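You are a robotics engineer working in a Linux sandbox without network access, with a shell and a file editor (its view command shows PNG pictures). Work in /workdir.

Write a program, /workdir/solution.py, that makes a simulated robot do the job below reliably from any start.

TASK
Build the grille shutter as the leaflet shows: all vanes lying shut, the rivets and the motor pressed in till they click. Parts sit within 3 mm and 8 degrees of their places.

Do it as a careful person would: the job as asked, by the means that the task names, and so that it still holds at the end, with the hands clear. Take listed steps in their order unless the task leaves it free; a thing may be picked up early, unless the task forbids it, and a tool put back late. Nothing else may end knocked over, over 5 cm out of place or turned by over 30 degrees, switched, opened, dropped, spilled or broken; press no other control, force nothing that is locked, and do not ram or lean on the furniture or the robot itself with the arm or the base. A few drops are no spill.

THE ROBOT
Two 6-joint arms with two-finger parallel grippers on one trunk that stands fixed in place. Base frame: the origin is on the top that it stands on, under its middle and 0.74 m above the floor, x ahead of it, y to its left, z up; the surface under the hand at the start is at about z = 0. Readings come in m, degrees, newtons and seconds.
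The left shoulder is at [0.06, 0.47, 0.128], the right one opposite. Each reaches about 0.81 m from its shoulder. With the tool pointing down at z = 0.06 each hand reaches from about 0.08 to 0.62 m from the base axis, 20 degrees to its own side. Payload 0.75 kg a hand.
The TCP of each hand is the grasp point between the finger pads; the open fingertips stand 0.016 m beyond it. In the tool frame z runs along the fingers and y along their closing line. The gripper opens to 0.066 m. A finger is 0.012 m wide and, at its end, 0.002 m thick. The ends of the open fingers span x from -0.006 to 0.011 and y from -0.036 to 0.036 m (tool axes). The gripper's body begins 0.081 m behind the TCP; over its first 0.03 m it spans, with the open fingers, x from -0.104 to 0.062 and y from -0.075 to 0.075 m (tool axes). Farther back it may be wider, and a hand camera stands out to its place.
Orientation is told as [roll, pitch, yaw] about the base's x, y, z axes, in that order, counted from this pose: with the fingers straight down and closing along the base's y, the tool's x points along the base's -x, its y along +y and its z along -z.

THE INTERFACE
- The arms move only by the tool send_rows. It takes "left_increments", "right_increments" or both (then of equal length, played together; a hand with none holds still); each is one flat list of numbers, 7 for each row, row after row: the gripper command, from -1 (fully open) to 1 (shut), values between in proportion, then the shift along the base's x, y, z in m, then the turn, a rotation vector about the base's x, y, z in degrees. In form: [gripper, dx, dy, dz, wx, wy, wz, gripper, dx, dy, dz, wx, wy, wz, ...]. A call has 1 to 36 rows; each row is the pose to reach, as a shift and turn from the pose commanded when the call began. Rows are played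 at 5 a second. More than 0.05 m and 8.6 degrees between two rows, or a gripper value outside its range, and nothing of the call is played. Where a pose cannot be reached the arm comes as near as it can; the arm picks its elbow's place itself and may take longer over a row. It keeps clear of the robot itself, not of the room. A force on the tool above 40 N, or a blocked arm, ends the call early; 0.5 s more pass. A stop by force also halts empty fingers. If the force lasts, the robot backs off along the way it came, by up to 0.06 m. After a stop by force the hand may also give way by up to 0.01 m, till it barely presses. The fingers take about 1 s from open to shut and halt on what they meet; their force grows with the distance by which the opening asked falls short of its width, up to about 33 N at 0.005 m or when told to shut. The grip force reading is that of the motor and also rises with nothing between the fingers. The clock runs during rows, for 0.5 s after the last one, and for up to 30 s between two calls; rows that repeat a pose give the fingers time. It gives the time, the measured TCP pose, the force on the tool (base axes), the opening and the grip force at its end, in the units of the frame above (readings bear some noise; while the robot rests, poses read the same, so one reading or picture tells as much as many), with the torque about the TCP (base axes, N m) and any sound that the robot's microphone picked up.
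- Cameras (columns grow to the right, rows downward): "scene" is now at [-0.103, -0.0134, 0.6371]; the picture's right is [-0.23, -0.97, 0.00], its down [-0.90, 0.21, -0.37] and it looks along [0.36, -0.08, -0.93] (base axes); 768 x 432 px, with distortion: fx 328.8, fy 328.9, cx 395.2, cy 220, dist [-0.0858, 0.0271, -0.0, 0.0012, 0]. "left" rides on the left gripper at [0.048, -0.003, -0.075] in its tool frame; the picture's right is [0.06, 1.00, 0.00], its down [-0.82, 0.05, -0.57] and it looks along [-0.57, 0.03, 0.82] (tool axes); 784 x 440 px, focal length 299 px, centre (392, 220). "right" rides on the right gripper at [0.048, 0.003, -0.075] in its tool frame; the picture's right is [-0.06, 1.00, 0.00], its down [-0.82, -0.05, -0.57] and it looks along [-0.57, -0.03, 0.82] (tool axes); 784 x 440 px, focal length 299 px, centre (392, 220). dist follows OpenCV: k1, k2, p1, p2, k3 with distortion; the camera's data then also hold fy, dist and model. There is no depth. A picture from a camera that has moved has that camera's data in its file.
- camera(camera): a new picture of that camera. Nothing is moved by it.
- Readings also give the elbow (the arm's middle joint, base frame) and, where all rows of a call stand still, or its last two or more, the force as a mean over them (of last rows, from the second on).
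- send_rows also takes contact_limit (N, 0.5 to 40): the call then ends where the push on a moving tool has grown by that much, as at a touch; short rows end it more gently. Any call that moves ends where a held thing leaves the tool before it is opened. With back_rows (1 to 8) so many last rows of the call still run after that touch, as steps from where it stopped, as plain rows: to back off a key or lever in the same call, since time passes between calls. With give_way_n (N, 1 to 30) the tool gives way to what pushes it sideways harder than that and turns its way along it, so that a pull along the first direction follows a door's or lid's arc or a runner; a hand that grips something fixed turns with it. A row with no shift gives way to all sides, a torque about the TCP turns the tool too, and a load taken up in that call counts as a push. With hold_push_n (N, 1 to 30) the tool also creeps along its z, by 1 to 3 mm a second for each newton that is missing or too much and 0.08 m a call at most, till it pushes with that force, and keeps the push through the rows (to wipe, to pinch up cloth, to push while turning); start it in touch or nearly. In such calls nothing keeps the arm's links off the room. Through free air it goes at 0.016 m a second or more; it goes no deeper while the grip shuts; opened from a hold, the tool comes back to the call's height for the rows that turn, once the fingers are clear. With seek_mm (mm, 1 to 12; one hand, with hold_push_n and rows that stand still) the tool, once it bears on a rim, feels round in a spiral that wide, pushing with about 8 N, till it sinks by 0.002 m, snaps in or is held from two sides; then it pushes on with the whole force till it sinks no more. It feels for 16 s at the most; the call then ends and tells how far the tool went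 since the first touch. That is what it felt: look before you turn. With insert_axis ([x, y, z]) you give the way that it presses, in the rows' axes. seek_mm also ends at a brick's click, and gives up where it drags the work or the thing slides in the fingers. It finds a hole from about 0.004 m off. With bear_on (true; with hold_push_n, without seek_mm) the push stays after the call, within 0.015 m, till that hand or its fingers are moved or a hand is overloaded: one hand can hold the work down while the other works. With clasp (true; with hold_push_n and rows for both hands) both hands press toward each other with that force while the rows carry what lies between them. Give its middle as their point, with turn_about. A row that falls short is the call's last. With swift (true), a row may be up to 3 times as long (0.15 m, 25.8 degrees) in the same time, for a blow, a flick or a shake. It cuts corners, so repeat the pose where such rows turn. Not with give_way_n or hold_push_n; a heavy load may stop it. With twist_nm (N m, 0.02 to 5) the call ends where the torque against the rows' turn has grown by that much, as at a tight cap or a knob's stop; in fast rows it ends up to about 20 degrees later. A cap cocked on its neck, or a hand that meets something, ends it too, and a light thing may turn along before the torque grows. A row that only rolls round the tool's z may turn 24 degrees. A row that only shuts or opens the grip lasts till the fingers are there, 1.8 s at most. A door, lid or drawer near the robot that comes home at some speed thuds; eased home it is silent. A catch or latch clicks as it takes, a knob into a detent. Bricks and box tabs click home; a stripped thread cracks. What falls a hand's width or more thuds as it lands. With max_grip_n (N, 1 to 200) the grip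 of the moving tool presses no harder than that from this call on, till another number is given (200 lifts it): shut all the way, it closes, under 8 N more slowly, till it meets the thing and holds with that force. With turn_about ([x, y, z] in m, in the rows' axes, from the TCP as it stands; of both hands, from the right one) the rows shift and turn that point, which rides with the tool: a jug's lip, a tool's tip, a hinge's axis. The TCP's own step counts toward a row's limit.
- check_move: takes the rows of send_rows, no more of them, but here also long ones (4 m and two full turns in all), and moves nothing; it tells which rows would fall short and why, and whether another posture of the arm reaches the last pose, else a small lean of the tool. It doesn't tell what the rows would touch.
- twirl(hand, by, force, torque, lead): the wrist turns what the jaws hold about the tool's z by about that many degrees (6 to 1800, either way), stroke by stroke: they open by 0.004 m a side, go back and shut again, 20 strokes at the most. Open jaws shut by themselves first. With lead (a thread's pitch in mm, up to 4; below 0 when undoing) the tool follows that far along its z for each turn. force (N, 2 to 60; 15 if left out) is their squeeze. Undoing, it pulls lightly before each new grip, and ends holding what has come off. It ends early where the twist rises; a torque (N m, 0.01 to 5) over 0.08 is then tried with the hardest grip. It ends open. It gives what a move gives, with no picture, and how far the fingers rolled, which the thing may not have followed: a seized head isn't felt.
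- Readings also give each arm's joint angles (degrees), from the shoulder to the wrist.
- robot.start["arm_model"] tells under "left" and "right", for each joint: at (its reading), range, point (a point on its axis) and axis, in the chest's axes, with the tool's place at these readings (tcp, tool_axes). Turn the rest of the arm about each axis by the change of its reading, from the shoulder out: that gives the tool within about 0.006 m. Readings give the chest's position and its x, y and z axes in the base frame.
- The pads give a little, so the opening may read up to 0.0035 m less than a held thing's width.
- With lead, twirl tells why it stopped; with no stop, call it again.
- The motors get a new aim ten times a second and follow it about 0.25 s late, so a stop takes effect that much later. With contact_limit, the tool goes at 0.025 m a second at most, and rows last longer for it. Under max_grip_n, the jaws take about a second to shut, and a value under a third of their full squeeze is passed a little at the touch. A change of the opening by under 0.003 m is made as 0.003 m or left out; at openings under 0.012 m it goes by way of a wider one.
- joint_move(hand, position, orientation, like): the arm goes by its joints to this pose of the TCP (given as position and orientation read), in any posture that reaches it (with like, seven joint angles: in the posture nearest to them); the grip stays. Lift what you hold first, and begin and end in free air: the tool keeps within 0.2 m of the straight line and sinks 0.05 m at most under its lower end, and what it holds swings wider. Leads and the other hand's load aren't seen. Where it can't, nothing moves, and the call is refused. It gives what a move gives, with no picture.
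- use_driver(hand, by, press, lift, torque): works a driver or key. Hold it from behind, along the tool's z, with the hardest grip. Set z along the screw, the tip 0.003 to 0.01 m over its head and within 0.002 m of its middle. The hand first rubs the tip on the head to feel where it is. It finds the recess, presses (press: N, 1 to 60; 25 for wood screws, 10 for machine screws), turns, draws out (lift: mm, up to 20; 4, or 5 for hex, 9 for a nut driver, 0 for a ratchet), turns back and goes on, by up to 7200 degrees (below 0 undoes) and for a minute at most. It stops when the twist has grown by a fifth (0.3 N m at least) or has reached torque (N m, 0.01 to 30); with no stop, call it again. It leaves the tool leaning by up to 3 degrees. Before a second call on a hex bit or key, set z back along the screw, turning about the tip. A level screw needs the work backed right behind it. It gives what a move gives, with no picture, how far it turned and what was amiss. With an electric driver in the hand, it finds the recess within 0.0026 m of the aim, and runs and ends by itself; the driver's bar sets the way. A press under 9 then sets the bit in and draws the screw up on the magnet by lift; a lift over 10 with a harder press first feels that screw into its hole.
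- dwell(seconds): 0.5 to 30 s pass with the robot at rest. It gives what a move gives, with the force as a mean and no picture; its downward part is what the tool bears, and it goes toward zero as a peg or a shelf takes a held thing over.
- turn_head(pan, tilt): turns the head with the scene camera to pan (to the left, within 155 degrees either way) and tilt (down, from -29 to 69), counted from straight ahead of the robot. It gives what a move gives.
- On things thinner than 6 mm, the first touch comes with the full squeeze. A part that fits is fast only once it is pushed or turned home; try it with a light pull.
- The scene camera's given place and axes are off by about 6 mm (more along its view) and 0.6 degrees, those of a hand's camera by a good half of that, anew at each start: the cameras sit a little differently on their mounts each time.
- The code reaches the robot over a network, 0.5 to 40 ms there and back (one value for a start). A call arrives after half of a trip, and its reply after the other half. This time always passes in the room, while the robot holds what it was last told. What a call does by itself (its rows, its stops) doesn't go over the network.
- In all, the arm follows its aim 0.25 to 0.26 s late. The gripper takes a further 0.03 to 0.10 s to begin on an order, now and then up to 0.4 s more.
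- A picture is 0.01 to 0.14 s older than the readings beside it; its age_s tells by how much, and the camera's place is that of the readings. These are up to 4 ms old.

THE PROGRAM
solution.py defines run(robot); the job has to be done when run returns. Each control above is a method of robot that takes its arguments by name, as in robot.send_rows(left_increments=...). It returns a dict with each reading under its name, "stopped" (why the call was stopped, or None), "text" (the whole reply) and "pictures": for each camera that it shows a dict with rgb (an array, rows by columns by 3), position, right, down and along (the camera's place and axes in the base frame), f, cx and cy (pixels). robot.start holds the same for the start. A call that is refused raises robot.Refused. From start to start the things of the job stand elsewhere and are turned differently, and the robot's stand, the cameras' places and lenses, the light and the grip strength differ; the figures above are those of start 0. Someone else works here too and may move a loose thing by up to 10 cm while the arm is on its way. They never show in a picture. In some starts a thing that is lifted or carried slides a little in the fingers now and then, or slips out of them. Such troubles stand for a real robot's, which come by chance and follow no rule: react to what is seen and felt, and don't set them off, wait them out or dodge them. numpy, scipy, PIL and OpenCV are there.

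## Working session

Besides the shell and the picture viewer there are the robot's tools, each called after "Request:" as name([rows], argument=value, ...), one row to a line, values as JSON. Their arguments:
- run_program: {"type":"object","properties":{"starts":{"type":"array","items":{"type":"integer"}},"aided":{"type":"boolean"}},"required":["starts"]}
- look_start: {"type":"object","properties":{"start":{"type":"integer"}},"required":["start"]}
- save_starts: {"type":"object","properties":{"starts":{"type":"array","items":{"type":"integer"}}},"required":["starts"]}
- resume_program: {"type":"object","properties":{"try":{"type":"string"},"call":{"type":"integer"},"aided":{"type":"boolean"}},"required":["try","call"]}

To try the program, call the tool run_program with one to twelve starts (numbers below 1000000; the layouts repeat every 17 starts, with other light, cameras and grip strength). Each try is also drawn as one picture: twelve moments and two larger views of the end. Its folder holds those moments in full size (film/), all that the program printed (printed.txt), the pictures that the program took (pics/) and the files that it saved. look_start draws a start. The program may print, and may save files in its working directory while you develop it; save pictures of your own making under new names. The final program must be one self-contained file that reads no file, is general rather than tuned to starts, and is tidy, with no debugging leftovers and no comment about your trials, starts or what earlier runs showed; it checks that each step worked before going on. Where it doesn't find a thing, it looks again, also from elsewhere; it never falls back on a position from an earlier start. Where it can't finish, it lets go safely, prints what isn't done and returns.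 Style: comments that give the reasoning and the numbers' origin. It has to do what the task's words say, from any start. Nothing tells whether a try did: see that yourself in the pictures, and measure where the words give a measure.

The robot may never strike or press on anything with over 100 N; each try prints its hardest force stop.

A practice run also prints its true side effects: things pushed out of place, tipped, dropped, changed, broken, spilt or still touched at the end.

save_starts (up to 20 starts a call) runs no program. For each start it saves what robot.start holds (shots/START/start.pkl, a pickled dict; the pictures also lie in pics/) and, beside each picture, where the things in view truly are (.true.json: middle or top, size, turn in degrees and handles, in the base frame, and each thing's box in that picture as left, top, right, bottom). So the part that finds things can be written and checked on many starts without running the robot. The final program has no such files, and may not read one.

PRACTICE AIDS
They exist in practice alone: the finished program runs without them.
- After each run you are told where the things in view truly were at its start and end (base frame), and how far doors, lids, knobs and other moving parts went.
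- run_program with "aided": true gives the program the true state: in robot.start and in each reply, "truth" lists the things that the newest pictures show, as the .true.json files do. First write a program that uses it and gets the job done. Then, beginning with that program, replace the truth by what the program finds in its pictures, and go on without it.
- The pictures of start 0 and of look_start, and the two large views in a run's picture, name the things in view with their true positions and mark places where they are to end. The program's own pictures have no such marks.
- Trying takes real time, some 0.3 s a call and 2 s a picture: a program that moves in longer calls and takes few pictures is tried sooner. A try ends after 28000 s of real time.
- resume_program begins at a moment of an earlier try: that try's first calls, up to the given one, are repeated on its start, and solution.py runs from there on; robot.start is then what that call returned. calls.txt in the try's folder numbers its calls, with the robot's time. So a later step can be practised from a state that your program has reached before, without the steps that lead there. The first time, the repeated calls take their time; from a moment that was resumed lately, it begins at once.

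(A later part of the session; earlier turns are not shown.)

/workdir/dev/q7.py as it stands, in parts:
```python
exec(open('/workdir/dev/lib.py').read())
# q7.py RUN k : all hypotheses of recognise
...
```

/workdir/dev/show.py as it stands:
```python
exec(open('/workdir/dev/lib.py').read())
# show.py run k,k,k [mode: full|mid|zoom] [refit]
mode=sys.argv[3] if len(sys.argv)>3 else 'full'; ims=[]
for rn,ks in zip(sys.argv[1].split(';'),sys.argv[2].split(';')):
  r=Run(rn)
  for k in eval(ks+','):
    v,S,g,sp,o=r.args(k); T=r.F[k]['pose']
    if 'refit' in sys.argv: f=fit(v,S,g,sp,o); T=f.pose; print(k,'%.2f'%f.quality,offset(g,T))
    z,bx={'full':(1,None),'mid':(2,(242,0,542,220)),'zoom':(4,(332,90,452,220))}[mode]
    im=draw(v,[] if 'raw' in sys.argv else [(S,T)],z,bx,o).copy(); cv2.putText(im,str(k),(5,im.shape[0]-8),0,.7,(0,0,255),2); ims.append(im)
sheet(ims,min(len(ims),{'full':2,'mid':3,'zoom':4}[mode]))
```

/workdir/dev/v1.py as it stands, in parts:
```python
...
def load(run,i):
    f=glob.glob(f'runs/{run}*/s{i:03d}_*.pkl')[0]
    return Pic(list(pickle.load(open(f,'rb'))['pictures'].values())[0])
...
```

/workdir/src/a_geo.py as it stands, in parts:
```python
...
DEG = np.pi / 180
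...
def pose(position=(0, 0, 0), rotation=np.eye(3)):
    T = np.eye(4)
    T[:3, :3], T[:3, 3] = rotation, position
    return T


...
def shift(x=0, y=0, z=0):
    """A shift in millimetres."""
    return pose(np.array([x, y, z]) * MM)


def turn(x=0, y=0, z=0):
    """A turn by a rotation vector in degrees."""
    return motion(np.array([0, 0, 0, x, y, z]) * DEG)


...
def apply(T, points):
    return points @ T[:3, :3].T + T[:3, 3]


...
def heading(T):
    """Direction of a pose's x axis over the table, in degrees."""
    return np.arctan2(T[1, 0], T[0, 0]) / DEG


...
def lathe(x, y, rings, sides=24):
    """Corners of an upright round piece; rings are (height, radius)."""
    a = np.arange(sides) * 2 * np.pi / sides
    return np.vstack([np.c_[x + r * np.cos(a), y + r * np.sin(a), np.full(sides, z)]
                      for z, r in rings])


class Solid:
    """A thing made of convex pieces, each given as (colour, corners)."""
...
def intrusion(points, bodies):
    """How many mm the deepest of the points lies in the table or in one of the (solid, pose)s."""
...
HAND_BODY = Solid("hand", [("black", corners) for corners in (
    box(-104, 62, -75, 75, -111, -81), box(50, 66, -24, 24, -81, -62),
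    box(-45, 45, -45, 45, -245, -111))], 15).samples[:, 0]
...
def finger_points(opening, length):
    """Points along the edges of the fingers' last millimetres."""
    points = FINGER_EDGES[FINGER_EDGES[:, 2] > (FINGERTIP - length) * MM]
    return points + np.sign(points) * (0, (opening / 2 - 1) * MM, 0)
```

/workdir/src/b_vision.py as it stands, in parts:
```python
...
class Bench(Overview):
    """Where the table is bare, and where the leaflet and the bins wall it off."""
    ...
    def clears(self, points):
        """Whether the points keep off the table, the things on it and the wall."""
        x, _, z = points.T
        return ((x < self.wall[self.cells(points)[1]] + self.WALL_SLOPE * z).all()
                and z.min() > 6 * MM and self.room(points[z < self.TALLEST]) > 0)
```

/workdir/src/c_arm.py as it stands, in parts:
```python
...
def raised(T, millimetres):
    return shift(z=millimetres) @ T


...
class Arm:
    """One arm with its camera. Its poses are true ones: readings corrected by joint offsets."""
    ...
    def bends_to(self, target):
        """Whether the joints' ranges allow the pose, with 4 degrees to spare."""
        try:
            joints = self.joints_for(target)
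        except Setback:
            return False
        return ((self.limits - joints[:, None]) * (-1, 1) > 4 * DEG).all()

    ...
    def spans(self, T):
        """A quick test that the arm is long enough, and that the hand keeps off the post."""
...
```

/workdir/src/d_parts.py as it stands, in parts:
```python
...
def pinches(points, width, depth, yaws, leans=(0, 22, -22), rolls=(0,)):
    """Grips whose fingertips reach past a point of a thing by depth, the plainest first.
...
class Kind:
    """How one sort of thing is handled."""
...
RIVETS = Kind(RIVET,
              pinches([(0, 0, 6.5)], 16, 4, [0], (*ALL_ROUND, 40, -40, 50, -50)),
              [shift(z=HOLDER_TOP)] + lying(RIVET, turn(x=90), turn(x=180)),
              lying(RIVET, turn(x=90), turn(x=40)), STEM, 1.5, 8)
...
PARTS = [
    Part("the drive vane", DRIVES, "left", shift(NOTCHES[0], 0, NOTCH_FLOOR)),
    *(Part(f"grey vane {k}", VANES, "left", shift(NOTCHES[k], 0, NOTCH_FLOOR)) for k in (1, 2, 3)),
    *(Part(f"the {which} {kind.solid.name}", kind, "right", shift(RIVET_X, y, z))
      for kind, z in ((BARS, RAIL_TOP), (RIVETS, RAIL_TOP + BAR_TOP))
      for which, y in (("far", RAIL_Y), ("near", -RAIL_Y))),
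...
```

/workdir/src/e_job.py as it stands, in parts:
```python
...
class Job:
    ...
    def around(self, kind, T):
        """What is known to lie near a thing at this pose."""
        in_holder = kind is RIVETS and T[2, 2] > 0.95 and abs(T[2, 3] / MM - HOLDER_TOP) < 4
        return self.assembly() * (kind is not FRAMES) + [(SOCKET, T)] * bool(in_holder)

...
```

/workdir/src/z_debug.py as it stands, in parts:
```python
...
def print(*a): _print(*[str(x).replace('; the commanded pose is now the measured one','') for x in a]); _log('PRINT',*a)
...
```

```bash
cd /workdir; cat > dev/tail.sh <<'E'
# tail.sh RUN FROMPATTERN [n]: the decisions after the first line that matches
sed -n "/$2/,\$p" /workdir/runs/$1/log.txt | grep -E "PRINT|GRASP|LAY|REC|ADVANCE" | sed -E 's/ +/ /g; s/\. / /g; s/\.\]/]/g; s/\[ /[/g; s/Trying (the )?//' | cut -c1-130 | head -${3:-60}
E
sh dev/tail.sh 023_start4 "ADVANCE.*far rivet" 50; echo; sh dev/tail.sh 023_start6 "ADVANCE.*vane 1"
```

```text
ADVANCE 375 the far rivet
 REC F95 pic382 rivet 4 fits [236 -192 22] q1.00 like 1.35 [220.7 -152.6 24.7] -172 up [0 -0.01 1 ]
 GRASP rivet right 0 [221 -153 25] -37 up [-0 0 1] lean 0
PRINT far rivet again: TEST DROP at [204 2 111]
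ADVANCE 405 the far rivet
 REC F98 pic409 rivet 16 fits [202 -0 15] q0.98 like 1.33 [205.9 -38.1 35.5] -173 up [-0.01 -0.01 1 ]
 GRASP rivet right 0 [206 -38 36] -38 up [0 0 1] lean 1
ADVANCE 439 the far rivet
ADVANCE 450 the near rivet
 REC F108 pic457 rivet 2 fits [236 -192 22] q1.00 like 1.18 [231.2 -195.9 25.3] -173 up [0 0.01 1 ]
 GRASP rivet right 0 [231 -196 25] -82 up [0 -0 1] lean 0
PRINT near rivet again: TEST DROP at [171 -6 112]
ADVANCE 480 the near rivet
 REC F111 pic484 rivet 16 fits [167 -6 15] q0.98 like 1.56 [181.2 -45.4 22.4] -168 up [-0.02 0.88 0.47]
 GRASP rivet right 6 [181 -45 22] -168 up [-0 0.9 0.5] lean 6
 LAY [100 -220 8] -87 up [0 1 0]
ADVANCE 504 the near rivet
 REC F113 pic508 rivet 12 fits [104 -220 8] q1.00 like 1.26 [103.8 -219.9 4.3] -87 up [-0 1 -0.01]
 GRASP rivet right 8 [104 -220 4] -87 up [-0 1 -0] lean 1
 LAY [100 -220 8] -87 up [0 1 0]
ADVANCE 528 the near rivet
 REC F115 pic532 rivet 12 fits [104 -220 8] q1.00 like 1.31 [100.4 -220.7 4.8] -88 up [0 1 -0.01]
 GRASP rivet right 8 [100 -221 5] -88 up [0 1 -0] lean 1
 LAY [100 -220 8] -87 up [0 1 0]
ADVANCE 552 the near rivet
 REC F117 pic556 rivet 12 fits [104 -220 8] q1.00 like 1.30 [99.5 -220.7 4.6] -88 up [0 1 -0.01]
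 GRASP rivet right 8 [100 -221 5] -88 up [0 1 -0] lean 1
 LAY [100 -220 8] -87 up [0 1 0]
ADVANCE 577 the near rivet
 REC F119 pic581 rivet 12 fits [104 -220 8] q1.00 like 1.31 [100.6 -220.8 4.8] -87 up [0 1 -0.01]
 GRASP rivet right 8 [101 -221 5] -87 up [0 1 -0] lean 1
 LAY [100 -220 8] -87 up [0 1 0]
ADVANCE 602 the near rivet
 REC F121 pic606 rivet 12 fits [104 -220 8] q1.00 like 1.30 [99.9 -220.4 4.7] -88 up [-0 1 -0.01]
 GRASP rivet right 8 [100 -220 5] -88 up [-0 1 -0] lean 1
 LAY [100 -220 8] -87 up [0 1 0]
ADVANCE 626 the near rivet
 REC F123 pic630 rivet 12 fits [104 -220 8] q1.00 like 1.31 [100.2 -220.5 4.5] -89 up [0 1 -0.01]
 GRASP rivet right 8 [100 -220 5] -89 up [0 1 -0] lean 1
 LAY [100 -220 8] -87 up [0 1 0]
ADVANCE 651 the near rivet
 REC F125 pic655 rivet 12 fits [104 -220 8] q1.00 like 1.30 [100.8 -219.3 4.9] -87 up [-0 1 -0.01]
 GRASP rivet right 8 [101 -219 5] -87 up [-0 1 -0] lean 1
 LAY [100 -220 8] -87 up [0 1 0]
PRINT Giving up: the near rivet could not be fitted
PRINT Not done: the near rivet, the motor

ADVANCE 166 grey vane 1
 REC F45 pic173 vane 4 fits [26 130 9] q0.92 like 0.73 [25 146.8 -0.6] -108 up [0 -0.01 1 ]
 GRASP vane left 0 [25 147 -1] -108 up [0 -0 1] lean 1
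PRINT grey vane 1 again: TEST DROP at [170 -10 82]
ADVANCE 195 grey vane 1
 REC F48 pic205 vane 0 fits [179 -28 15] None
 REC F49 pic212 vane 12 fits [206 118 9] q0.99 like 0.75 [198.6 113.1 17.8] 75 up [-0.43 -0.01 -0.9 ]
 GRASP vane left 36 [199 113 18] 75 up [-0.4 -0 -0.9] lean 20
PRINT grey vane 1 again: stopped in row 3 (left hand): the held thing left the tool; the commanded pose is now the measured one
ADVANCE 237 grey vane 1
 REC F52 pic243 vane 12 fits [199 123 15] q0.98 like 0.72 [200.5 109.8 17.7] 81 up [-0.43 0 -0.9 ]
 GRASP vane left 36 [200 110 18] 81 up [-0.4 0 -0.9] lean 20
PRINT grey vane 1 again: the vane is not between the fingers
ADVANCE 269 grey vane 1
 REC F55 pic275 vane 12 fits [201 120 15] q0.99 like 0.71 [204.1 107.8 17.7] 84 up [-0.43 -0 -0.9 ]
 GRASP vane left 38 [204 108 18] 84 up [-0.4 -0 -0.9] lean 3
 LAY [320 300 22] 75 up [-0.4 0 -0.9]
ADVANCE 294 grey vane 1
 REC F57 pic298 vane 12 fits [323 309 7] q0.96 like 0.73 [320.2 300.9 17.6] 75 up [-0.43 -0 -0.9 ]
 GRASP vane left 36 [320 301 18] 75 up [-0.4 -0 -0.9] lean 20
 LAY [320 300 22] 75 up [-0.4 0 -0.9]
ADVANCE 322 grey vane 1
 REC F59 pic326 vane 12 fits [323 309 7] q0.97 like 0.73 [320.7 301.2 17.7] 76 up [-0.43 -0 -0.9 ]
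 GRASP vane left 36 [321 301 18] 76 up [-0.4 -0 -0.9] lean 20
 LAY [320 300 22] 75 up [-0.4 0 -0.9]
ADVANCE 347 grey vane 1
 REC F61 pic351 vane 12 fits [323 309 7] q0.98 like 0.72 [323.1 302.1 17.9] 75 up [-0.43 -0 -0.91]
 GRASP vane left 36 [323 302 18] 75 up [-0.4 -0 -0.9] lean 20
PRINT grey vane 1 again: stopped in row 4 (left hand): the held thing left the tool; the commanded pose is now the measured one
ADVANCE 380 grey vane 1
 REC F64 pic386 vane 12 fits [325 313 15] q0.97 like 0.71 [323.9 306 17.8] 77 up [-0.43 -0 -0.9 ]
 GRASP vane left 36 [324 306 18] 77 up [-0.4 -0 -0.9] lean 20
 LAY [160 140 22] 75 up [-0.4 0 -0.9]
ADVANCE 409 grey vane 1
 REC F66 pic413 vane 12 fits [163 149 7] q0.98 like 0.72 [161.9 140.9 18 ] 76 up [-0.43 -0 -0.9 ]
 GRASP vane left 36 [162 141 18] 76 up [-0.4 -0 -0.9] lean 20
PRINT grey vane 1 again: stopped in row 6 (left hand): the held thing left the tool; the commanded pose is now the measured one
PRINT Giving up: grey vane 1 could not be fitted
PRINT Not done: grey vane 1, grey vane 2, grey vane 3, the far keeper bar, the near keeper bar, the far rivet, the near rivet, the
```

```bash
cd /workdir; for r in 0 2 16 14; do sh dev/tail.sh 023_start$r "ADVANCE.*far rivet" 26 | grep -v ADVANCE; echo; done; ls runs/023_start4/pics | grep scene | tail -4; sed -n 1,30p runs/023_start4/pics/$(ls runs/023_start4/pics | grep scene.json | tail -1) | tr -d '\n ' | cut -c1-400
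```

```text
 REC F102 pic415 rivet 4 fits [222 -296 22] q1.00 like 1.40 [201.6 -326.6 25.1] -173 up [-0 -0 1]
 GRASP rivet right 0 [202 -327 25] -82 up [-0 0 1] lean 0
PRINT far rivet again: TEST DROP at [204 -326 102]
 REC F105 pic440 rivet 4 fits [202 -326 15] q1.00 like 1.16 [201.3 -326.7 25.8] -173 up [-0 -0 1]
 GRASP rivet right 0 [201 -327 26] -83 up [-0 0 1] lean 0
 REC F114 pic488 rivet 2 fits [222 -296 22] q1.00 like 1.21 [218.1 -285.7 25.9] -172 up [0 -0 1]
 GRASP rivet right 0 [218 -286 26] -83 up [-0 -0 1] lean 0
PRINT near rivet again: TEST DROP at [188 -134 109]
 REC F117 pic514 rivet 2 fits [186 -136 15] q1.00 like 1.10 [193.6 -177.3 23 ] -172 up [0 -0.01 1 ]
 GRASP rivet right 0 [194 -177 23] -37 up [-0 0 1] lean 0
 REC F126 pic561 motor 8 fits [310 -290 17] q0.95 like 0.96 [305.8 -275.2 1.4] -76 up [-0 0.01 1 ]
 GRASP motor right 0 [306 -275 1] -76 up [-0 0 1] lean 1
PRINT The shutter is built.

 REC F100 pic397 rivet 4 fits [216 -276 22] q1.00 like 1.37 [201.9 -227.5 25 ] 8 up [0 -0 1]
 GRASP rivet right 0 [202 -228 25] -83 up [0 0 1] lean 0
PRINT far rivet again: TEST DROP at [225 -39 110]
 REC F103 pic429 rivet 2 fits [223 -41 15] q0.88 like 1.18 [224.9 -40.7 27.2] 0 up [-0 -0 1]
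 GRASP rivet right 0 [225 -41 27] -90 up [0 -0 1] lean 0
 REC F112 pic477 rivet 2 fits [216 -276 22] q1.00 like 1.19 [208.6 -272.5 24.7] -172 up [-0 0 1]
 GRASP rivet right 0 [209 -273 25] -83 up [0 0 1] lean 0
 REC F121 pic527 motor 8 fits [330 -280 17] q0.96 like 0.97 [324.2 -272.3 0.6] -76 up [-0 0.01 1 ]
 GRASP motor right 0 [324 -272 1] -76 up [-0 0 1] lean 1
PRINT motor again: TEST DROP at [280 -78 92]
 REC F124 pic555 motor 16 fits [281 -78 15] q0.96 like 0.80 [288.1 -125.8 -0.6] -92 up [0.01 0.01 1 ]
 GRASP motor right 0 [288 -126 -1] -92 up [0 0 1] lean 0
PRINT The shutter is built.

 REC F95 pic350 rivet 4 fits [218 -300 22] q1.00 like 1.24 [213 -301.3 26.2] -173 up [-0.01 -0 1 ]
 GRASP rivet right 0 [213 -301 26] -82 up [-0 0 1] lean 0
PRINT far rivet again: TEST DROP at [216 -301 102]
 REC F98 pic376 rivet 4 fits [213 -301 15] q1.00 like 1.44 [190.1 -338.9 24.9] 7 up [0 0 1]
 GRASP rivet right 0 [190 -339 25] -82 up [-0 0 1] lean 0
 REC F107 pic434 rivet 2 fits [218 -300 22] q1.00 like 1.23 [212.8 -301.6 25.7] 7 up [0 0 1]
 GRASP rivet right 0 [213 -302 26] -82 up [-0 0 1] lean 0
 REC F116 pic481 motor 8 fits [270 -282 23] q0.93 like 0.84 [285.6 -295 -0 ] -100 up [-0 0.01 1 ]
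 GRASP motor right 0 [286 -295 -0] -100 up [-0 0 1] lean 1
PRINT The shutter is built.

 REC F106 pic493 rivet 4 fits [198 -290 22] q1.00 like 1.07 [208.2 -336.8 24.2] 8 up [-0 0 1]
 GRASP rivet right 0 [208 -337 24] -83 up [-0 -0 1] lean 0
PRINT far rivet again: TEST DROP at [213 -9 111]
 REC F109 pic526 rivet 0 fits [210 -12 15] None
 REC F110 pic533 rivet 2 fits [198 -290 22] q1.00 like 1.16 [194.3 -294.9 25.5] -172 up [0 -0 1]
 GRASP rivet right 0 [194 -295 25] -82 up [-0 -0 1] lean 0
 REC F119 pic578 rivet 32 fits [242 -6 22] None
 REC F120 pic582 rivet 24 fits [180 -90 22] q1.00 like 1.54 [179.4 -95.1 22.6] 28 up [0.02 0.91 -0.41]
 GRASP rivet right 7 [179 -95 23] -152 up [-0 -0.9 -0.4] lean 24
 LAY [100 -200 8] 89 up [0 -1 0]
 REC F122 pic606 rivet 12 fits [104 -200 8] q1.00 like 1.30 [101.4 -199.4 6.6] -91 up [-0 1 -0.01]
 GRASP rivet right 4 [101 -199 7] -91 up [-0 1 -0] lean 45
PRINT near rivet again: the right hand does not get to its place
 REC F125 pic629 rivet 12 fits [105 -200 7] q1.00 like 1.30 [101 -199.4 6.7] -91 up [-0 1 -0.01]
 GRASP rivet right 5 [101 -199 7] 89 up [0 -1 -0] lean 23
 LAY [320 -120 8] 89 up [0 -1 0]
 REC F127 pic661 rivet 4 fits [324 -120 8] q0.81 like 1.04 [308.1 -122.8 25.5] 7 up [-0 -0 1]
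 GRASP rivet right 0 [308 -123 25] -83 up [0 -0 1] lean 0
PRINT near rivet again: the rivet is no longer where it lay

494_scene.json
494_scene.png
517_scene.json
517_scene.png
{"position":[-0.1009,-0.0001,0.6374],"right":[-0.0012,-1.0,0.0],"down":[-0.9274,0.0011,-0.3741],"along":[0.3741,-0.0005,-0.9274],"f":292.5,"cx":395.2,"cy":220.0,"fy":292.6,"dist":[-0.0858,0.0271,-0.0,0.0012,0],"model":"radial","age_s":0.022}
```

```bash
cd /workdir; cat >> dev/lib.py <<'E'

def loadjob(run,n=None):
    ST=pickle.load(open(f'/workdir/runs/{run}/fits.pkl','rb'))[3]; n=n or max(ST); st=pickle.loads(ST[n])
    j=Job.__new__(Job); j.arms={}; j.load=None
    for k,d in st['arms'].items():
        a=j.arms[k]=Arm.__new__(Arm); a.__dict__.update(d); a.reaches=a.bends_to
    j.frame=st['frame']; j.fitted=[PARTS[i] for i in st['fitted']]; j.clicked=[PARTS[i] for i in st['clicked']]; j.strays={PARTS[i]:v for i,v in st['strays'].items()}; j.blocked=st['blocked']
    f=max((f for f in glob.glob(f'/workdir/runs/{run}/pics/*_scene.png') if int(f.split('/')[-1].split('_')[0])<=n),key=lambda f:int(f.split('/')[-1].split('_')[0]))
    p=json.load(open(f[:-3]+'json')); p['rgb']=np.ascontiguousarray(cv2.imread(f)[...,::-1]); j.bench=Bench(p); j.picture=p
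    return j
E
cat > dev/q8.py <<'E'
exec(open('/workdir/dev/lib.py').read())
def why(j,kind,arm,g,T):
    tool=T@g.tool
    if not j.bench.clears(apply(tool,HAND_BODY)): return 'b'
    if not arm.spans(raised(tool,20)): return 's'
    if intrusion(apply(tool,np.vstack([finger_points(g.width+gap,45) for gap in (3,11)])),[(kind.solid,T),*j.around(kind,T)])>=0: return 'i'
    return 'O' if arm.bends_to(tool) else 'j'
for run in ('023_start4','023_start14'):
  j=loadjob(run); print(run,j.frame[:3,3],heading(j.frame))
  for side in ('right','left'):
    arm=j.arms[side]
    for lean in (-60,-52,-45,-38,-30,-22,0,22,30,38,45,52,60):
        g=pinches([(0,0,6.5)],16,4,[0],[lean])[0]; row=[]
        for P in (raised(j.frame@PARTS[6].seat,1.5),raised(j.frame@PARTS[7].seat,1.5),shift(*((231,-196) if run[-2]=='t' else (194,-295)),26),shift(100,-220,0),shift(310,-120,0)):
            if P[2,3]<.01: j2=j.around; k=Kind(Solid('x',[('red',lathe(0,0,[(4,3),(8,3)]))]),[]); P=raised(P,1.5)
            else: k=RIVETS
            j.fitted=PARTS[:6]
            row.append(''.join(why(j,k,arm,g,pose(P[:3,3])@turn(z=y-90)) for y in range(-180,180,15)))
        print(side[0],'%4d'%lean,*row)
E
python dev/q8.py; python - <<'E'
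exec(open('/workdir/dev/lib.py').read())
j=loadjob('023_start4'); print(j.arms['right'].limits/DEG, j.arms['right'].wrist)
E
```

```text
023_start4 [ 0.17 -0.02  0.  ] -87.13666105279414
r  -60 bbbbbbbbbbbbbbbbbbbbbbbb bbbbbbbbbbbbbbbbbbbbbbbb bbbbbbbbbbbbbbbbbbbbbbbb bbbbbbbbbbbbbbbbbbbbbbbb bbbbbbbbbbbbbbbbbbbbbbbb
r  -52 bbbbbbbbbbbbbbbbssssbbbb bbbbOjbbbbbbbbbbbbsssbbb bbbbbbbbbbbbbbbbbbbbbbbb bbbbbbbbbbbbbbbbbbbbbbbb bbbbbbbbbbbbbbbbbbbbbbbb
r  -45 bbbbbbbbbbbbbbbbsssssbbb bbbsOjjbbbbbbbbbbssssbbb OOOjjOOOObbbbbbbbbbbbbbb bbbbbbbbbbbbbbbbbbbbbbbb bbbbbbbbbbbbbbbbbbbbbbbb
r  -38 ObbbbbbbbObOObbssssssbbb bbbsOjjbbbbbbbbbbsssssbb OOOjjOOOObbbbbbbbbbbbbbb OOObbbbbbObbbbbbbbbbbOOO bbbjjObbbbbbbbbbbbbbbbbb
r  -30 OOOOOOOOOOOOOOssssssOOOO ssssOOOOOOOOOOOOOOOOssss OOOjjOOOOOOOOOOOOOOOOOOO OOObbjbbbObbbbbbbbbbbOOO bbbjjObbbbbbbbbbbbbbbbbb
r  -22 OOOOOjOOOOOOOOOOOOOOOOOO sssssOOOOOOOOOOOOOOOssss OOOOjOOOOOOOOOOOOOOOOOOO OOOOOjOOOOOOOOOOOOOOOOOO OOOOOOObbbbbbbbbbOOOOOOO
r    0 OOOOOjOOOOOOOOOOOOOOOOOO sssssOjOssOOOOOssOOOssss OOOOjOOOOOOOOOOOOOOOOOOO OOOOOjOOOOOOOOOOOOOOOOOO OOOOjOOOOOOOOOOOOOOOOOOO
r   22 OOOOOjOOOOOOOOOOOOOOOOOO OOOssjjOsssssssssOOOssOO OOOOjOOOOOOOOOOOOOOOOOOO OOOOOjjOOOOOOOOOOOOOOOOO OOObjOOOOOOOOOOOOOOOObOO
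r   30 OOOsssssOOOOOOOOOOOOOOOO OOOOOjjOssssssssOOOOOOOO OOOjjOOOOOOOOOOjjOOOOOOO OOOOOjjOOOOOOOOOjjjOOOOO bbbbbOOObbbbbbbbbbbbbbbb
r   38 OOsssssssOOOOOOOjjOOOOOO OOOOOssOssssssssOjjOOOOO OOOjjOOOOOOOOOOjjOOOOOOO bObbbbbbOOOOOOOOOjjOOObb bbbbbbbbbbbbbbbbbbbbbbbb
r   45 OsssbbssbbbbbbbbbbbbOOOO OOOjssssssssssssOjjOOOOO bbbjjbbbbbbOOOOjjOOOOObb bbbbbbbbbOOOOOOOOjOOOObb bbbbbbbbbbbbbbbbbbbbbbbb
r   52 jssbbbbbbbbbbbbbbbbbbOOO bbbbbbbssbbbbbbsOjbbbbbb bbObbbbbbbbbOOOOjOOOOObb bbbbbbbbbbbbbbbbbbbbbbbb bbbbbbbbbbbbbbbbbbbbbbbb
r   60 bssbbbbbbbbbbbbbbbbbbbOb bbbbbbbsbbbbbbbbObbbbbbb bbbbbbbbbbbbbOOjjOOOObbb bbbbbbbbbbbbbbbbbbbbbbbb bbbbbbbbbbbbbbbbbbbbbbbb
l  -60 bbbbbbbbbbbbbbbbbbbbbbbb bbbbbbbbbbbbbbbbbbbbbbbb bbbbbbbbbbbbbbbbbbbbbbbb bbbbbbbbbbbbbbbbbbbbbbbb bbbbbbbbbbbbbbbbbbbbbbbb
l  -52 bbbbbbbbbbbbbbbbOOOjbbbb bbbbssbbbbbbbbbbbbjjsbbb bbbbbbbbbbbbbbbbbbbbbbbb bbbbbbbbbbbbbbbbbbbbbbbb bbbbbbbbbbbbbbbbbbbbbbbb
l  -45 bbbbbbbbbbbbbbbbOOOjjbbb bbbssssbbbbbbbbbbOjjsbbb sssssssssbbbbbbbbbbbbbbb bbbbbbbbbbbbbbbbbbbbbbbb bbbbbbbbbbbbbbbbbbbbbbbb
l  -38 ObbbbbbbbsbOObbOOOOjjbbb bbbssssbbbbbbbbbbOjjssbb sssssssssbbbbbbbbbbbbbbb sssbbbbbbsbbbbbbbbbbbsss bbbsssbbbbbbbbbbbbbbbbbb
l  -30 OOOOOssssssOOOOOOOOOOOOO sssssOOOOOOOOOOOOOOOssss ssssssssssssssssssOjOsss sssbbsbbbsbbbbbbbbbbbsss bbbsssbbbbbbbbbbbbbbbbbb
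l  -22 OOOOOOOOOOOOOOOOOOOOOOOO sssssOOOOOOOOOOOOOOOssss ssssssssssssssssssssssss ssssssssssssssssssssssss sssssssbbbbbbbbbbOOOjOOs
l    0 OOOOOOOOOOOOOOOOOOOjjOOO sssssOOOssOOOOOssOjjssss ssssssssssssssssssssssss ssssssssssssssssssssssss ssssssssssssssssssssssss
l   22 OOOOOOOOOOOOOOOOOOOjjOOO OOOssOOOsssssssssOjjssOO ssssssssssssssssssssssss ssssssssssssssssssssssss sssbsOOOOOOssssssssssbss
l   30 OOOOOOOOOOOOOOOOOsssssOO OOOOOOOOsssssssssOjjOOOO sssssssOssssssssssssssss ssssssOOssssssssssssssss bbbbbOOObbbbbbbbbbbbbbbb
l   38 OOOOOOOjjOOOOOOOsssssssO OOOOOOjjsssssssssssssOOO sssssOOOOOssssssssssssss bsbbbbbbOsssssssssssssbb bbbbbbbbbbbbbbbbbbbbbbbb
l   45 OOOObbOjbbbbbbbbbbbbssss OOOOOOjjssssssssssssssOO bbbssbbbbbbsssssssssssbb bbbbbbbbbOssssssssssssbb bbbbbbbbbbbbbbbbbbbbbbbb
l   52 OOObbbbbbbbbbbbbbbbbbsss bbbbbbbjsbbbbbbsssbbbbbb bbsbbbbbbbbbssssssssssbb bbbbbbbbbbbbbbbbbbbbbbbb bbbbbbbbbbbbbbbbbbbbbbbb
l   60 bOObbbbbbbbbbbbbbbbbbbsb bbbbbbbObbbbbbbbsbbbbbbb bbbbbbbbbbbbbssssssssbbb bbbbbbbbbbbbbbbbbbbbbbbb bbbbbbbbbbbbbbbbbbbbbbbb
023_start14 [ 0.17 -0.03 -0.  ] -91.28281649312534
r  -60 bbbbbbbbbbbbbbbbbbbbbbbb bbbbbbbbbbbbbbbbbbbbbbbb bbbbbbbbbbbbbbbbbbbbbbbb bbbbbbbbbbbbbbbbbbbbbbbb bbbbbbbbbbbbbbbbbbbbbbbb
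r  -52 bbbbbbObbbbbbbbssssbbbbb bbbbOjjbbbbbbbbbbbssbbbb bbbbbbbbbbbbbbbbbbbbbbbb bbbbbbbbbbbbbbbbbbbbbbbb bbbbbbbbbbbbbbbbbbbbbbbb
r  -45 bbbbbbObbbbbObbssssbbbbb bbbsOjjbbbbbbbbbbssssbbb bbbbbbbbOOOObbbbbbObbOOO bbbbbbbbbbbbbbbbbbbbbbbb bbbbbbbbbbbbbbbbbbbbbbbb
r  -38 ObbbbjOObbbbOOssssssbbbb bbbsOjjObbbbbbbbbssjssbb bbbbbbbbOOOOObbbOOOOOOOO OOObbbbbbbbbbbbbbbbbbOOO bbbbbbbbbbbbbbbbbbbbbbbb
r  -30 OOOOOOOOOOOOOOOssssOOOOO ssssOOOOOOOOOOOOOOOOssss OOOOOOOOOOOOOOOOOOOOOOOO OOObbjbbbbbbbbbbbbbbbOOO bbbbbbbbbbbbbbbbbbbbbbbb
r  -22 OOOOOjOOOOOOOOOOOOOOOOOO sssssOOOOOOOOOOOOOOOssss OOOOOOOOOOOOOOOOOOOOOOOO OOOOOjOOOOOOOOOOOOOOOOOO OOOOOOOObbbbbbbbbOOOOOOO
r    0 OOOOOjOOOOOOOOOOOOOOOOOO sssssOjOssOOOOOssOOOssss OOOjjOOOOOOOOOOOOOOOOOOO OOOOOjjOOOOOOOOOOOOOOOOO OOOOjOOOOOOOOOOOOOOOOOOO
r   22 OOOOOjOOOOOOOOOOOOOOOOOO OOOssjjOsssssssssOOOOsOO OOOjjOOOOOOOOOOOOOOOOOOO OOOOOjjOOOOOOOOOOOOOOOOO OOOjjOOOOOOOOOOOOOOOOOOO
r   30 OOOOsssOOOOOOOOOOOOOOOOO OOOOOOjOssssssssOOOOOOOO OOOjjOOOOOOOOOOOOOOOOOOO OOOOOjjOOOOOOOOOOjjOObbO bbbjjOOObbbbbbOjbbbOOObb
r   38 OOssssssOOOOOOOOjjOOOOOO OOOOOssOssssssssOjjOOOOO OOOjjOOOOOOOOOOjjOOOOOOO bObbbbbbbOOOOOOOOjjbbbbb bbbbbbbbbbbbbbbbbbbbbbbb
r   45 OOsbbbbbbbbbbbbbbbbbOOOO bbbbbbbssbbbbbbsOjbbbbbb ObbbjjOOOOOOOOOjjOOOOOOO bbbbbbbbbOOOOOOOOOObbbbb bbbbbbbbbbbbbbbbbbbbbbbb
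r   52 OssbbbbbbbbbbbbbbbbbOOOO bbbbbbbssbbbbbbsObbbbbbb bbbbbbOOOOOOObbjbbbObbOb bbbbbbbbbbbbbbbbbbbbbbbb bbbbbbbbbbbbbbbbbbbbbbbb
r   60 jssbbbbbbbbbbbbbbbbbOOOb bbbbbbbsbbbbbbbbObbbbbbb bbbbbbOOOOOObbbbbbbbbbOb bbbbbbbbbbbbbbbbbbbbbbbb bbbbbbbbbbbbbbbbbbbbbbbb
l  -60 bbbbbbbbbbbbbbbbbbbbbbbb bbbbbbbbbbbbbbbbbbbbbbbb bbbbbbbbbbbbbbbbbbbbbbbb bbbbbbbbbbbbbbbbbbbbbbbb bbbbbbbbbbbbbbbbbbbbbbbb
l  -52 bbbbbbsbbbbbbbbOOOObbbbb bbbbsssbbbbbbbbbbbjsbbbb bbbbbbbbbbbbbbbbbbbbbbbb bbbbbbbbbbbbbbbbbbbbbbbb bbbbbbbbbbbbbbbbbbbbbbbb
l  -45 bbbbbbsbbbbbObbOOOObbbbb bbbssssbbbbbbbbbbOjssbbb bbbbbbbbssssbbbbbbsbbsss bbbbbbbbbbbbbbbbbbbbbbbb bbbbbbbbbbbbbbbbbbbbbbbb
l  -38 ObbbbsssbbbbOOOOOOOjbbbb bbbsssssbbbbbbbbbOjsssbb bbbbbbbbsssssbbbssssssss sssbbbbbbbbbbbbbbbbbbsss bbbbbbbbbbbbbbbbbbbbbbbb
l  -30 OOOOsssssssOOOOOOOOOOOOO sssssOssOOOOOOOOOOOsssss ssssssssssssssssssssssss sssbbsbbbbbbbbbbbbbbbsss bbbbbbbbbbbbbbbbbbbbbbbb
l  -22 OOOOOOssssOOOOOOOOOjOOOO sssssOOOOOOOOOOOOOOsssss ssssssssssssssssssssssss ssssssssssssssssssssssss ssssssssbbbbbbbbbOOOOOOs
l    0 OOOOOOOOOOOOOOOOOOOjOOOO sssssOOsssOOOOOssOjsssss ssssssssssssssssssssssss ssssssssssssssssssssssss ssssssssssssssssssssssss
l   22 OOOOOOOOOOOOOOOOOOssssOO OOsssOOssssssssssOjsssOO ssssssssssssssssssssssss ssssssssssssssssssssssss sssssOOOOOOsssssssssssss
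l   30 OOOOOOOOOOOOOOOOOssssssO OOOssOOssssssssssOjssOOO ssssssssssssssssssssssss ssssssOOsssssssssssssbbs bbbsOOOObbbbbbssbbbsssbb
l   38 jOOOOOOjjOOOOOOOssssssss OOOOOOjssssssssssssssOOO ssssssssssssssssssssssss bsbbbbbbbssssssssssbbbbb bbbbbbbbbbbbbbbbbbbbbbbb
l   45 OOObbbbbbbbbbbbbbbbbssss bbbbbbbssbbbbbbsssbbbbbb sbbbssssssssssssssssssss bbbbbbbbbOsssssssssbbbbb bbbbbbbbbbbbbbbbbbbbbbbb
l   52 OOObbbbbbbbbbbbbbbbbssss bbbbbbbssbbbbbbssbbbbbbb bbbbbbsssssssbbsbbbsbbsb bbbbbbbbbbbbbbbbbbbbbbbb bbbbbbbbbbbbbbbbbbbbbbbb
l   60 sOObbbbbbbbbbbbbbbbbsssb bbbbbbbsbbbbbbbbsbbbbbbb bbbbbbsjssssbbbbbbbbbbsb bbbbbbbbbbbbbbbbbbbbbbbb bbbbbbbbbbbbbbbbbbbbbbbb
[[-175.  175.]
 [-104.   70.]
 [  24.  178.]
 [-175.  175.]
 [  15.  126.]
 [-175.  175.]] [-0.  -0.  -0.2]
```

```bash
cd /workdir; grep -E "grasp<.*rivet" runs/023_start4/log.txt runs/023_start14/log.txt | cut -c1-170 | tail -8; sed -n '/GRASP rivet right 4/,/PRINT/p' runs/023_start14/log.txt | cut -c1-150 | head -24; sh dev/tail.sh 023_start14 "ADVANCE.*vane 3" 22 | grep -v ADV
```

```text
runs/023_start14/log.txt:   F123 pic614 grasp<fetch<advance rivet q1.00 d [-0.49  0.92  0.35  0.1  -0.09  0.  ] at [ 101.05 -198.94    7.48] -91.1
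runs/023_start14/log.txt:   F126 pic638 grasp<fetch<advance rivet q0.98 d [ 0.55 -0.43  0.26 -0.12  0.05 -0.  ] at [ 100.77 -198.87    7.08] 88.8
runs/023_start14/log.txt:   F128 pic668 grasp<set_in<fetch rivet q0.23 d [ 1.8   4.71  0.19 -0.02  0.01 -0.  ] at [ 313.   -123.93   25.67] -82.5
runs/023_start14/log.txt:   F131 pic687 grasp<fetch<advance rivet q0.98 d [ 0.34 -0.2   0.35 -0.15 -0.04 -0.  ] at [ 319.63 -121.99    5.76] 88.1
runs/023_start14/log.txt:   F133 pic713 grasp<fetch<advance rivet q1.00 d [ 0.54 -0.29  0.74 -0.1  -0.05  0.  ] at [  99.07 -198.9     6.96] 88.7
runs/023_start14/log.txt:   F135 pic737 grasp<fetch<advance rivet q0.97 d [ 0.63 -0.29  0.73 -0.13  0.01 -0.  ] at [  99.72 -201.18    7.01] 87.9
runs/023_start14/log.txt:   F137 pic763 grasp<fetch<advance rivet q0.97 d [ 0.42 -0.43  0.47 -0.14 -0.1   0.  ] at [ 101.06 -196.78    7.21] 89.3
runs/023_start14/log.txt:   F139 pic786 grasp<fetch<advance rivet q0.98 d [ 0.53 -0.11  0.51 -0.09 -0.06  0.  ] at [  99.89 -199.63    6.94] 88.2
  GRASP rivet right 4 [ 101. -199.    7.] -91 up [-0.  1. -0.] lean 45
c609 t794 r follow<move<travel 13 [  70.4 -201.4   66.2] [ -0.3 -44.9  -1.3] F [0.4, 0.5, 2.9] w65.9 0.0 
c610 t794 r rest<travel<go 1 [  70.4 -201.3   65.9] [ -0.3 -45.   -1.2] F [0.2, 1.8, 3.4] w65.9 0.1 
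c611 t795 r follow<move<grasp 2 [  71.  -201.3   31.1] [ -0.6 -45.3  -1.1] F [-0.4, 0.7, 2.9] w40.0 0.1 
c612 t796 r follow<settle<grasp 1 [  71.7 -200.2   30.9] [ -0.4 -45.6  -0.7] F [-0.9, 1.7, 2.2] w40.0 0.0 
c613 t797 r follow<settle<grasp 1 [  72.2 -200.4   31.1] [ -0.4 -45.9  -0.7] F [0.5, -1.3, 2.3] w40.0 0.0 
   F123 pic614 grasp<fetch<advance rivet q1.00 d [-0.49  0.92  0.35  0.1  -0.09  0.  ] at [ 101.05 -198.94    7.48] -91.1
c615 t798 r follow<move<grasp 3 [  81.5 -199.1   18.3] [ -0.2 -45.6  -1.1] F [-8.8, -0.4, 15.2] w30.6 2.1 
c616 t799 r follow<settle<grasp 1 [  81.5 -199.    18.3] [ -0.1 -45.5  -0.8] F [-14.7, -3.3, 19.1] w30.9 3.1 
c617 t799 r follow<settle<grasp 1 [  81.8 -198.7   18.2] [ -0.2 -45.4  -0.1] F [-17.0, -4.9, 20.4] w31.0 3.6 
PRINT Trying the near rivet again: the right hand does not get to its place
 REC F58 pic209 vane 4 fits [54 290 9] q0.98 like 0.73 [54.2 294.6 -0.1] -100 up [-0 -0.01 1 ]
 GRASP vane left 1 [54 295 -0] -100 up [-0 -0 1] lean 1
PRINT grey vane 3 again: TEST DROP at [150 64 82]
 REC F61 pic242 vane 40 fits [130 50 15] None
 REC F62 pic249 vane 12 fits [128 174 9] q0.98 like 0.76 [122.7 157.4 17.8] 84 up [-0.43 -0 -0.9 ]
 GRASP vane left 36 [123 157 18] 84 up [-0.4 -0 -0.9] lean 20
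 LAY [300 280 22] 88 up [-0.4 0 -0.9]
 REC F64 pic271 vane 12 fits [300 290 7] q0.98 like 0.74 [301.3 281.3 18.9] 88 up [-0.43 0 -0.9 ]
 GRASP vane left 34 [301 281 19] 88 up [-0.4 0 -0.9] lean 42
PRINT grey vane 3 again: the vane is not between the fingers
 REC F67 pic302 vane 4 fits [300 292 15] q0.81 like 0.74 [304 271.5 -0.6] 98 up [0.04 0 1 ]
 GRASP vane left 0 [304 271 -1] 98 up [0 0 1] lean 2
PRINT grey vane 3 again: the left hand does not get to its place
 REC F70 pic328 vane 12 fits [302 286 9] q0.96 like 0.74 [304.8 274.5 18.4] 98 up [-0.43 -0 -0.9 ]
 GRASP vane left 49 [305 275 18] 98 up [-0.4 -0 -0.9] lean 42
 LAY [260 180 34] -91 up [-0.9 0 0.5]
PRINT grey vane 3 again: left hand out of reach, approached as far as the arm can
```

```bash
cd /workdir; python - <<'E'
exec(open('/workdir/dev/lib.py').read())
P=pickle.load(open('runs/023_start14/fits.pkl','rb'))[1]
for p in P:
    if 613<=p['n']<=619: print(p['n'],p['F'],(p['aim']-p['q'])/DEG,p['q']/DEG)
E
python dev/show.py 023_start14 123,67,127,64 full; sed -n '/GRASP vane left 49/,/PRINT/p' runs/023_start14/log.txt | cut -c1-250 | tail -5
```

```text
613 [0.5, -1.3, 2.3, -0.02, 0.14, 0.05] [ 0.15 -0.66 -0.22 -0.67  0.32  0.05] [114.29  11.84 130.35 -40.67  68.72 145.63]
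615 [-8.8, -0.4, 15.2, -0.47, -0.03, -0.21] [-1.31 -0.47  0.64 -0.81 -0.74 -0.2 ] [112.45  13.62 131.27 -42.4   65.84 146.98]
616 [-14.7, -3.3, 19.1, -0.48, 0.01, -0.39] [-2.09 -0.34  0.69 -1.28 -0.77 -0.5 ] [112.47  13.48 131.43 -42.55  65.62 146.93]
617 [-17.0, -4.9, 20.4, -0.52, 0.04, -0.4] [-2.89 -0.11  0.55 -1.39 -0.55 -0.43] [112.48  13.25 131.75 -42.95  65.2  146.66]
618 [0.0, -0.5, -3.8, 0.12, 0.03, 0.03] [ 0.11 -1.53 -0.86 -0.2   0.5  -0.62] [112.12   6.8  130.29 -40.4   70.65 140.87]
619 [-4.2, -1.5, -3.0, -0.08, 0.02, -0.07] [-0.54  0.14 -1.54  0.54  0.28 -0.58] [ 27.95 -24.33 118.92   2.36  84.65  30.51]
c339 t450 l fingers<grasp<fetch 3 [239.4 253.2  27.1] [ -43.3    1.5 -172.2] F [-1.9, 3.2, 1.3] w5.4 32.8 
c340 t452 l follow<move<lift 7 [238.2 254.4  79.8] [ -43.1    1.5 -172.2] F [-0.4, 1.4, -3.9] w5.4 32.6 
  LAY [260. 180.  34.] -91 up [-0.9  0.   0.5]
c341 t457 l follow<move<travel 24 [193.7 189.8 161.4] [  50.6   -0.4 -179.5] F [2.6, -1.5, 1.9] w5.4 33.1 {'left hand out of reach, approached as far as the arm can': 'row 23 (row 23: joint 6 at its end (1 is at the shoulder); short by 0.033 m and 2.
PRINT Trying grey vane 3 again: left hand out of reach, approached as far as the arm can
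```

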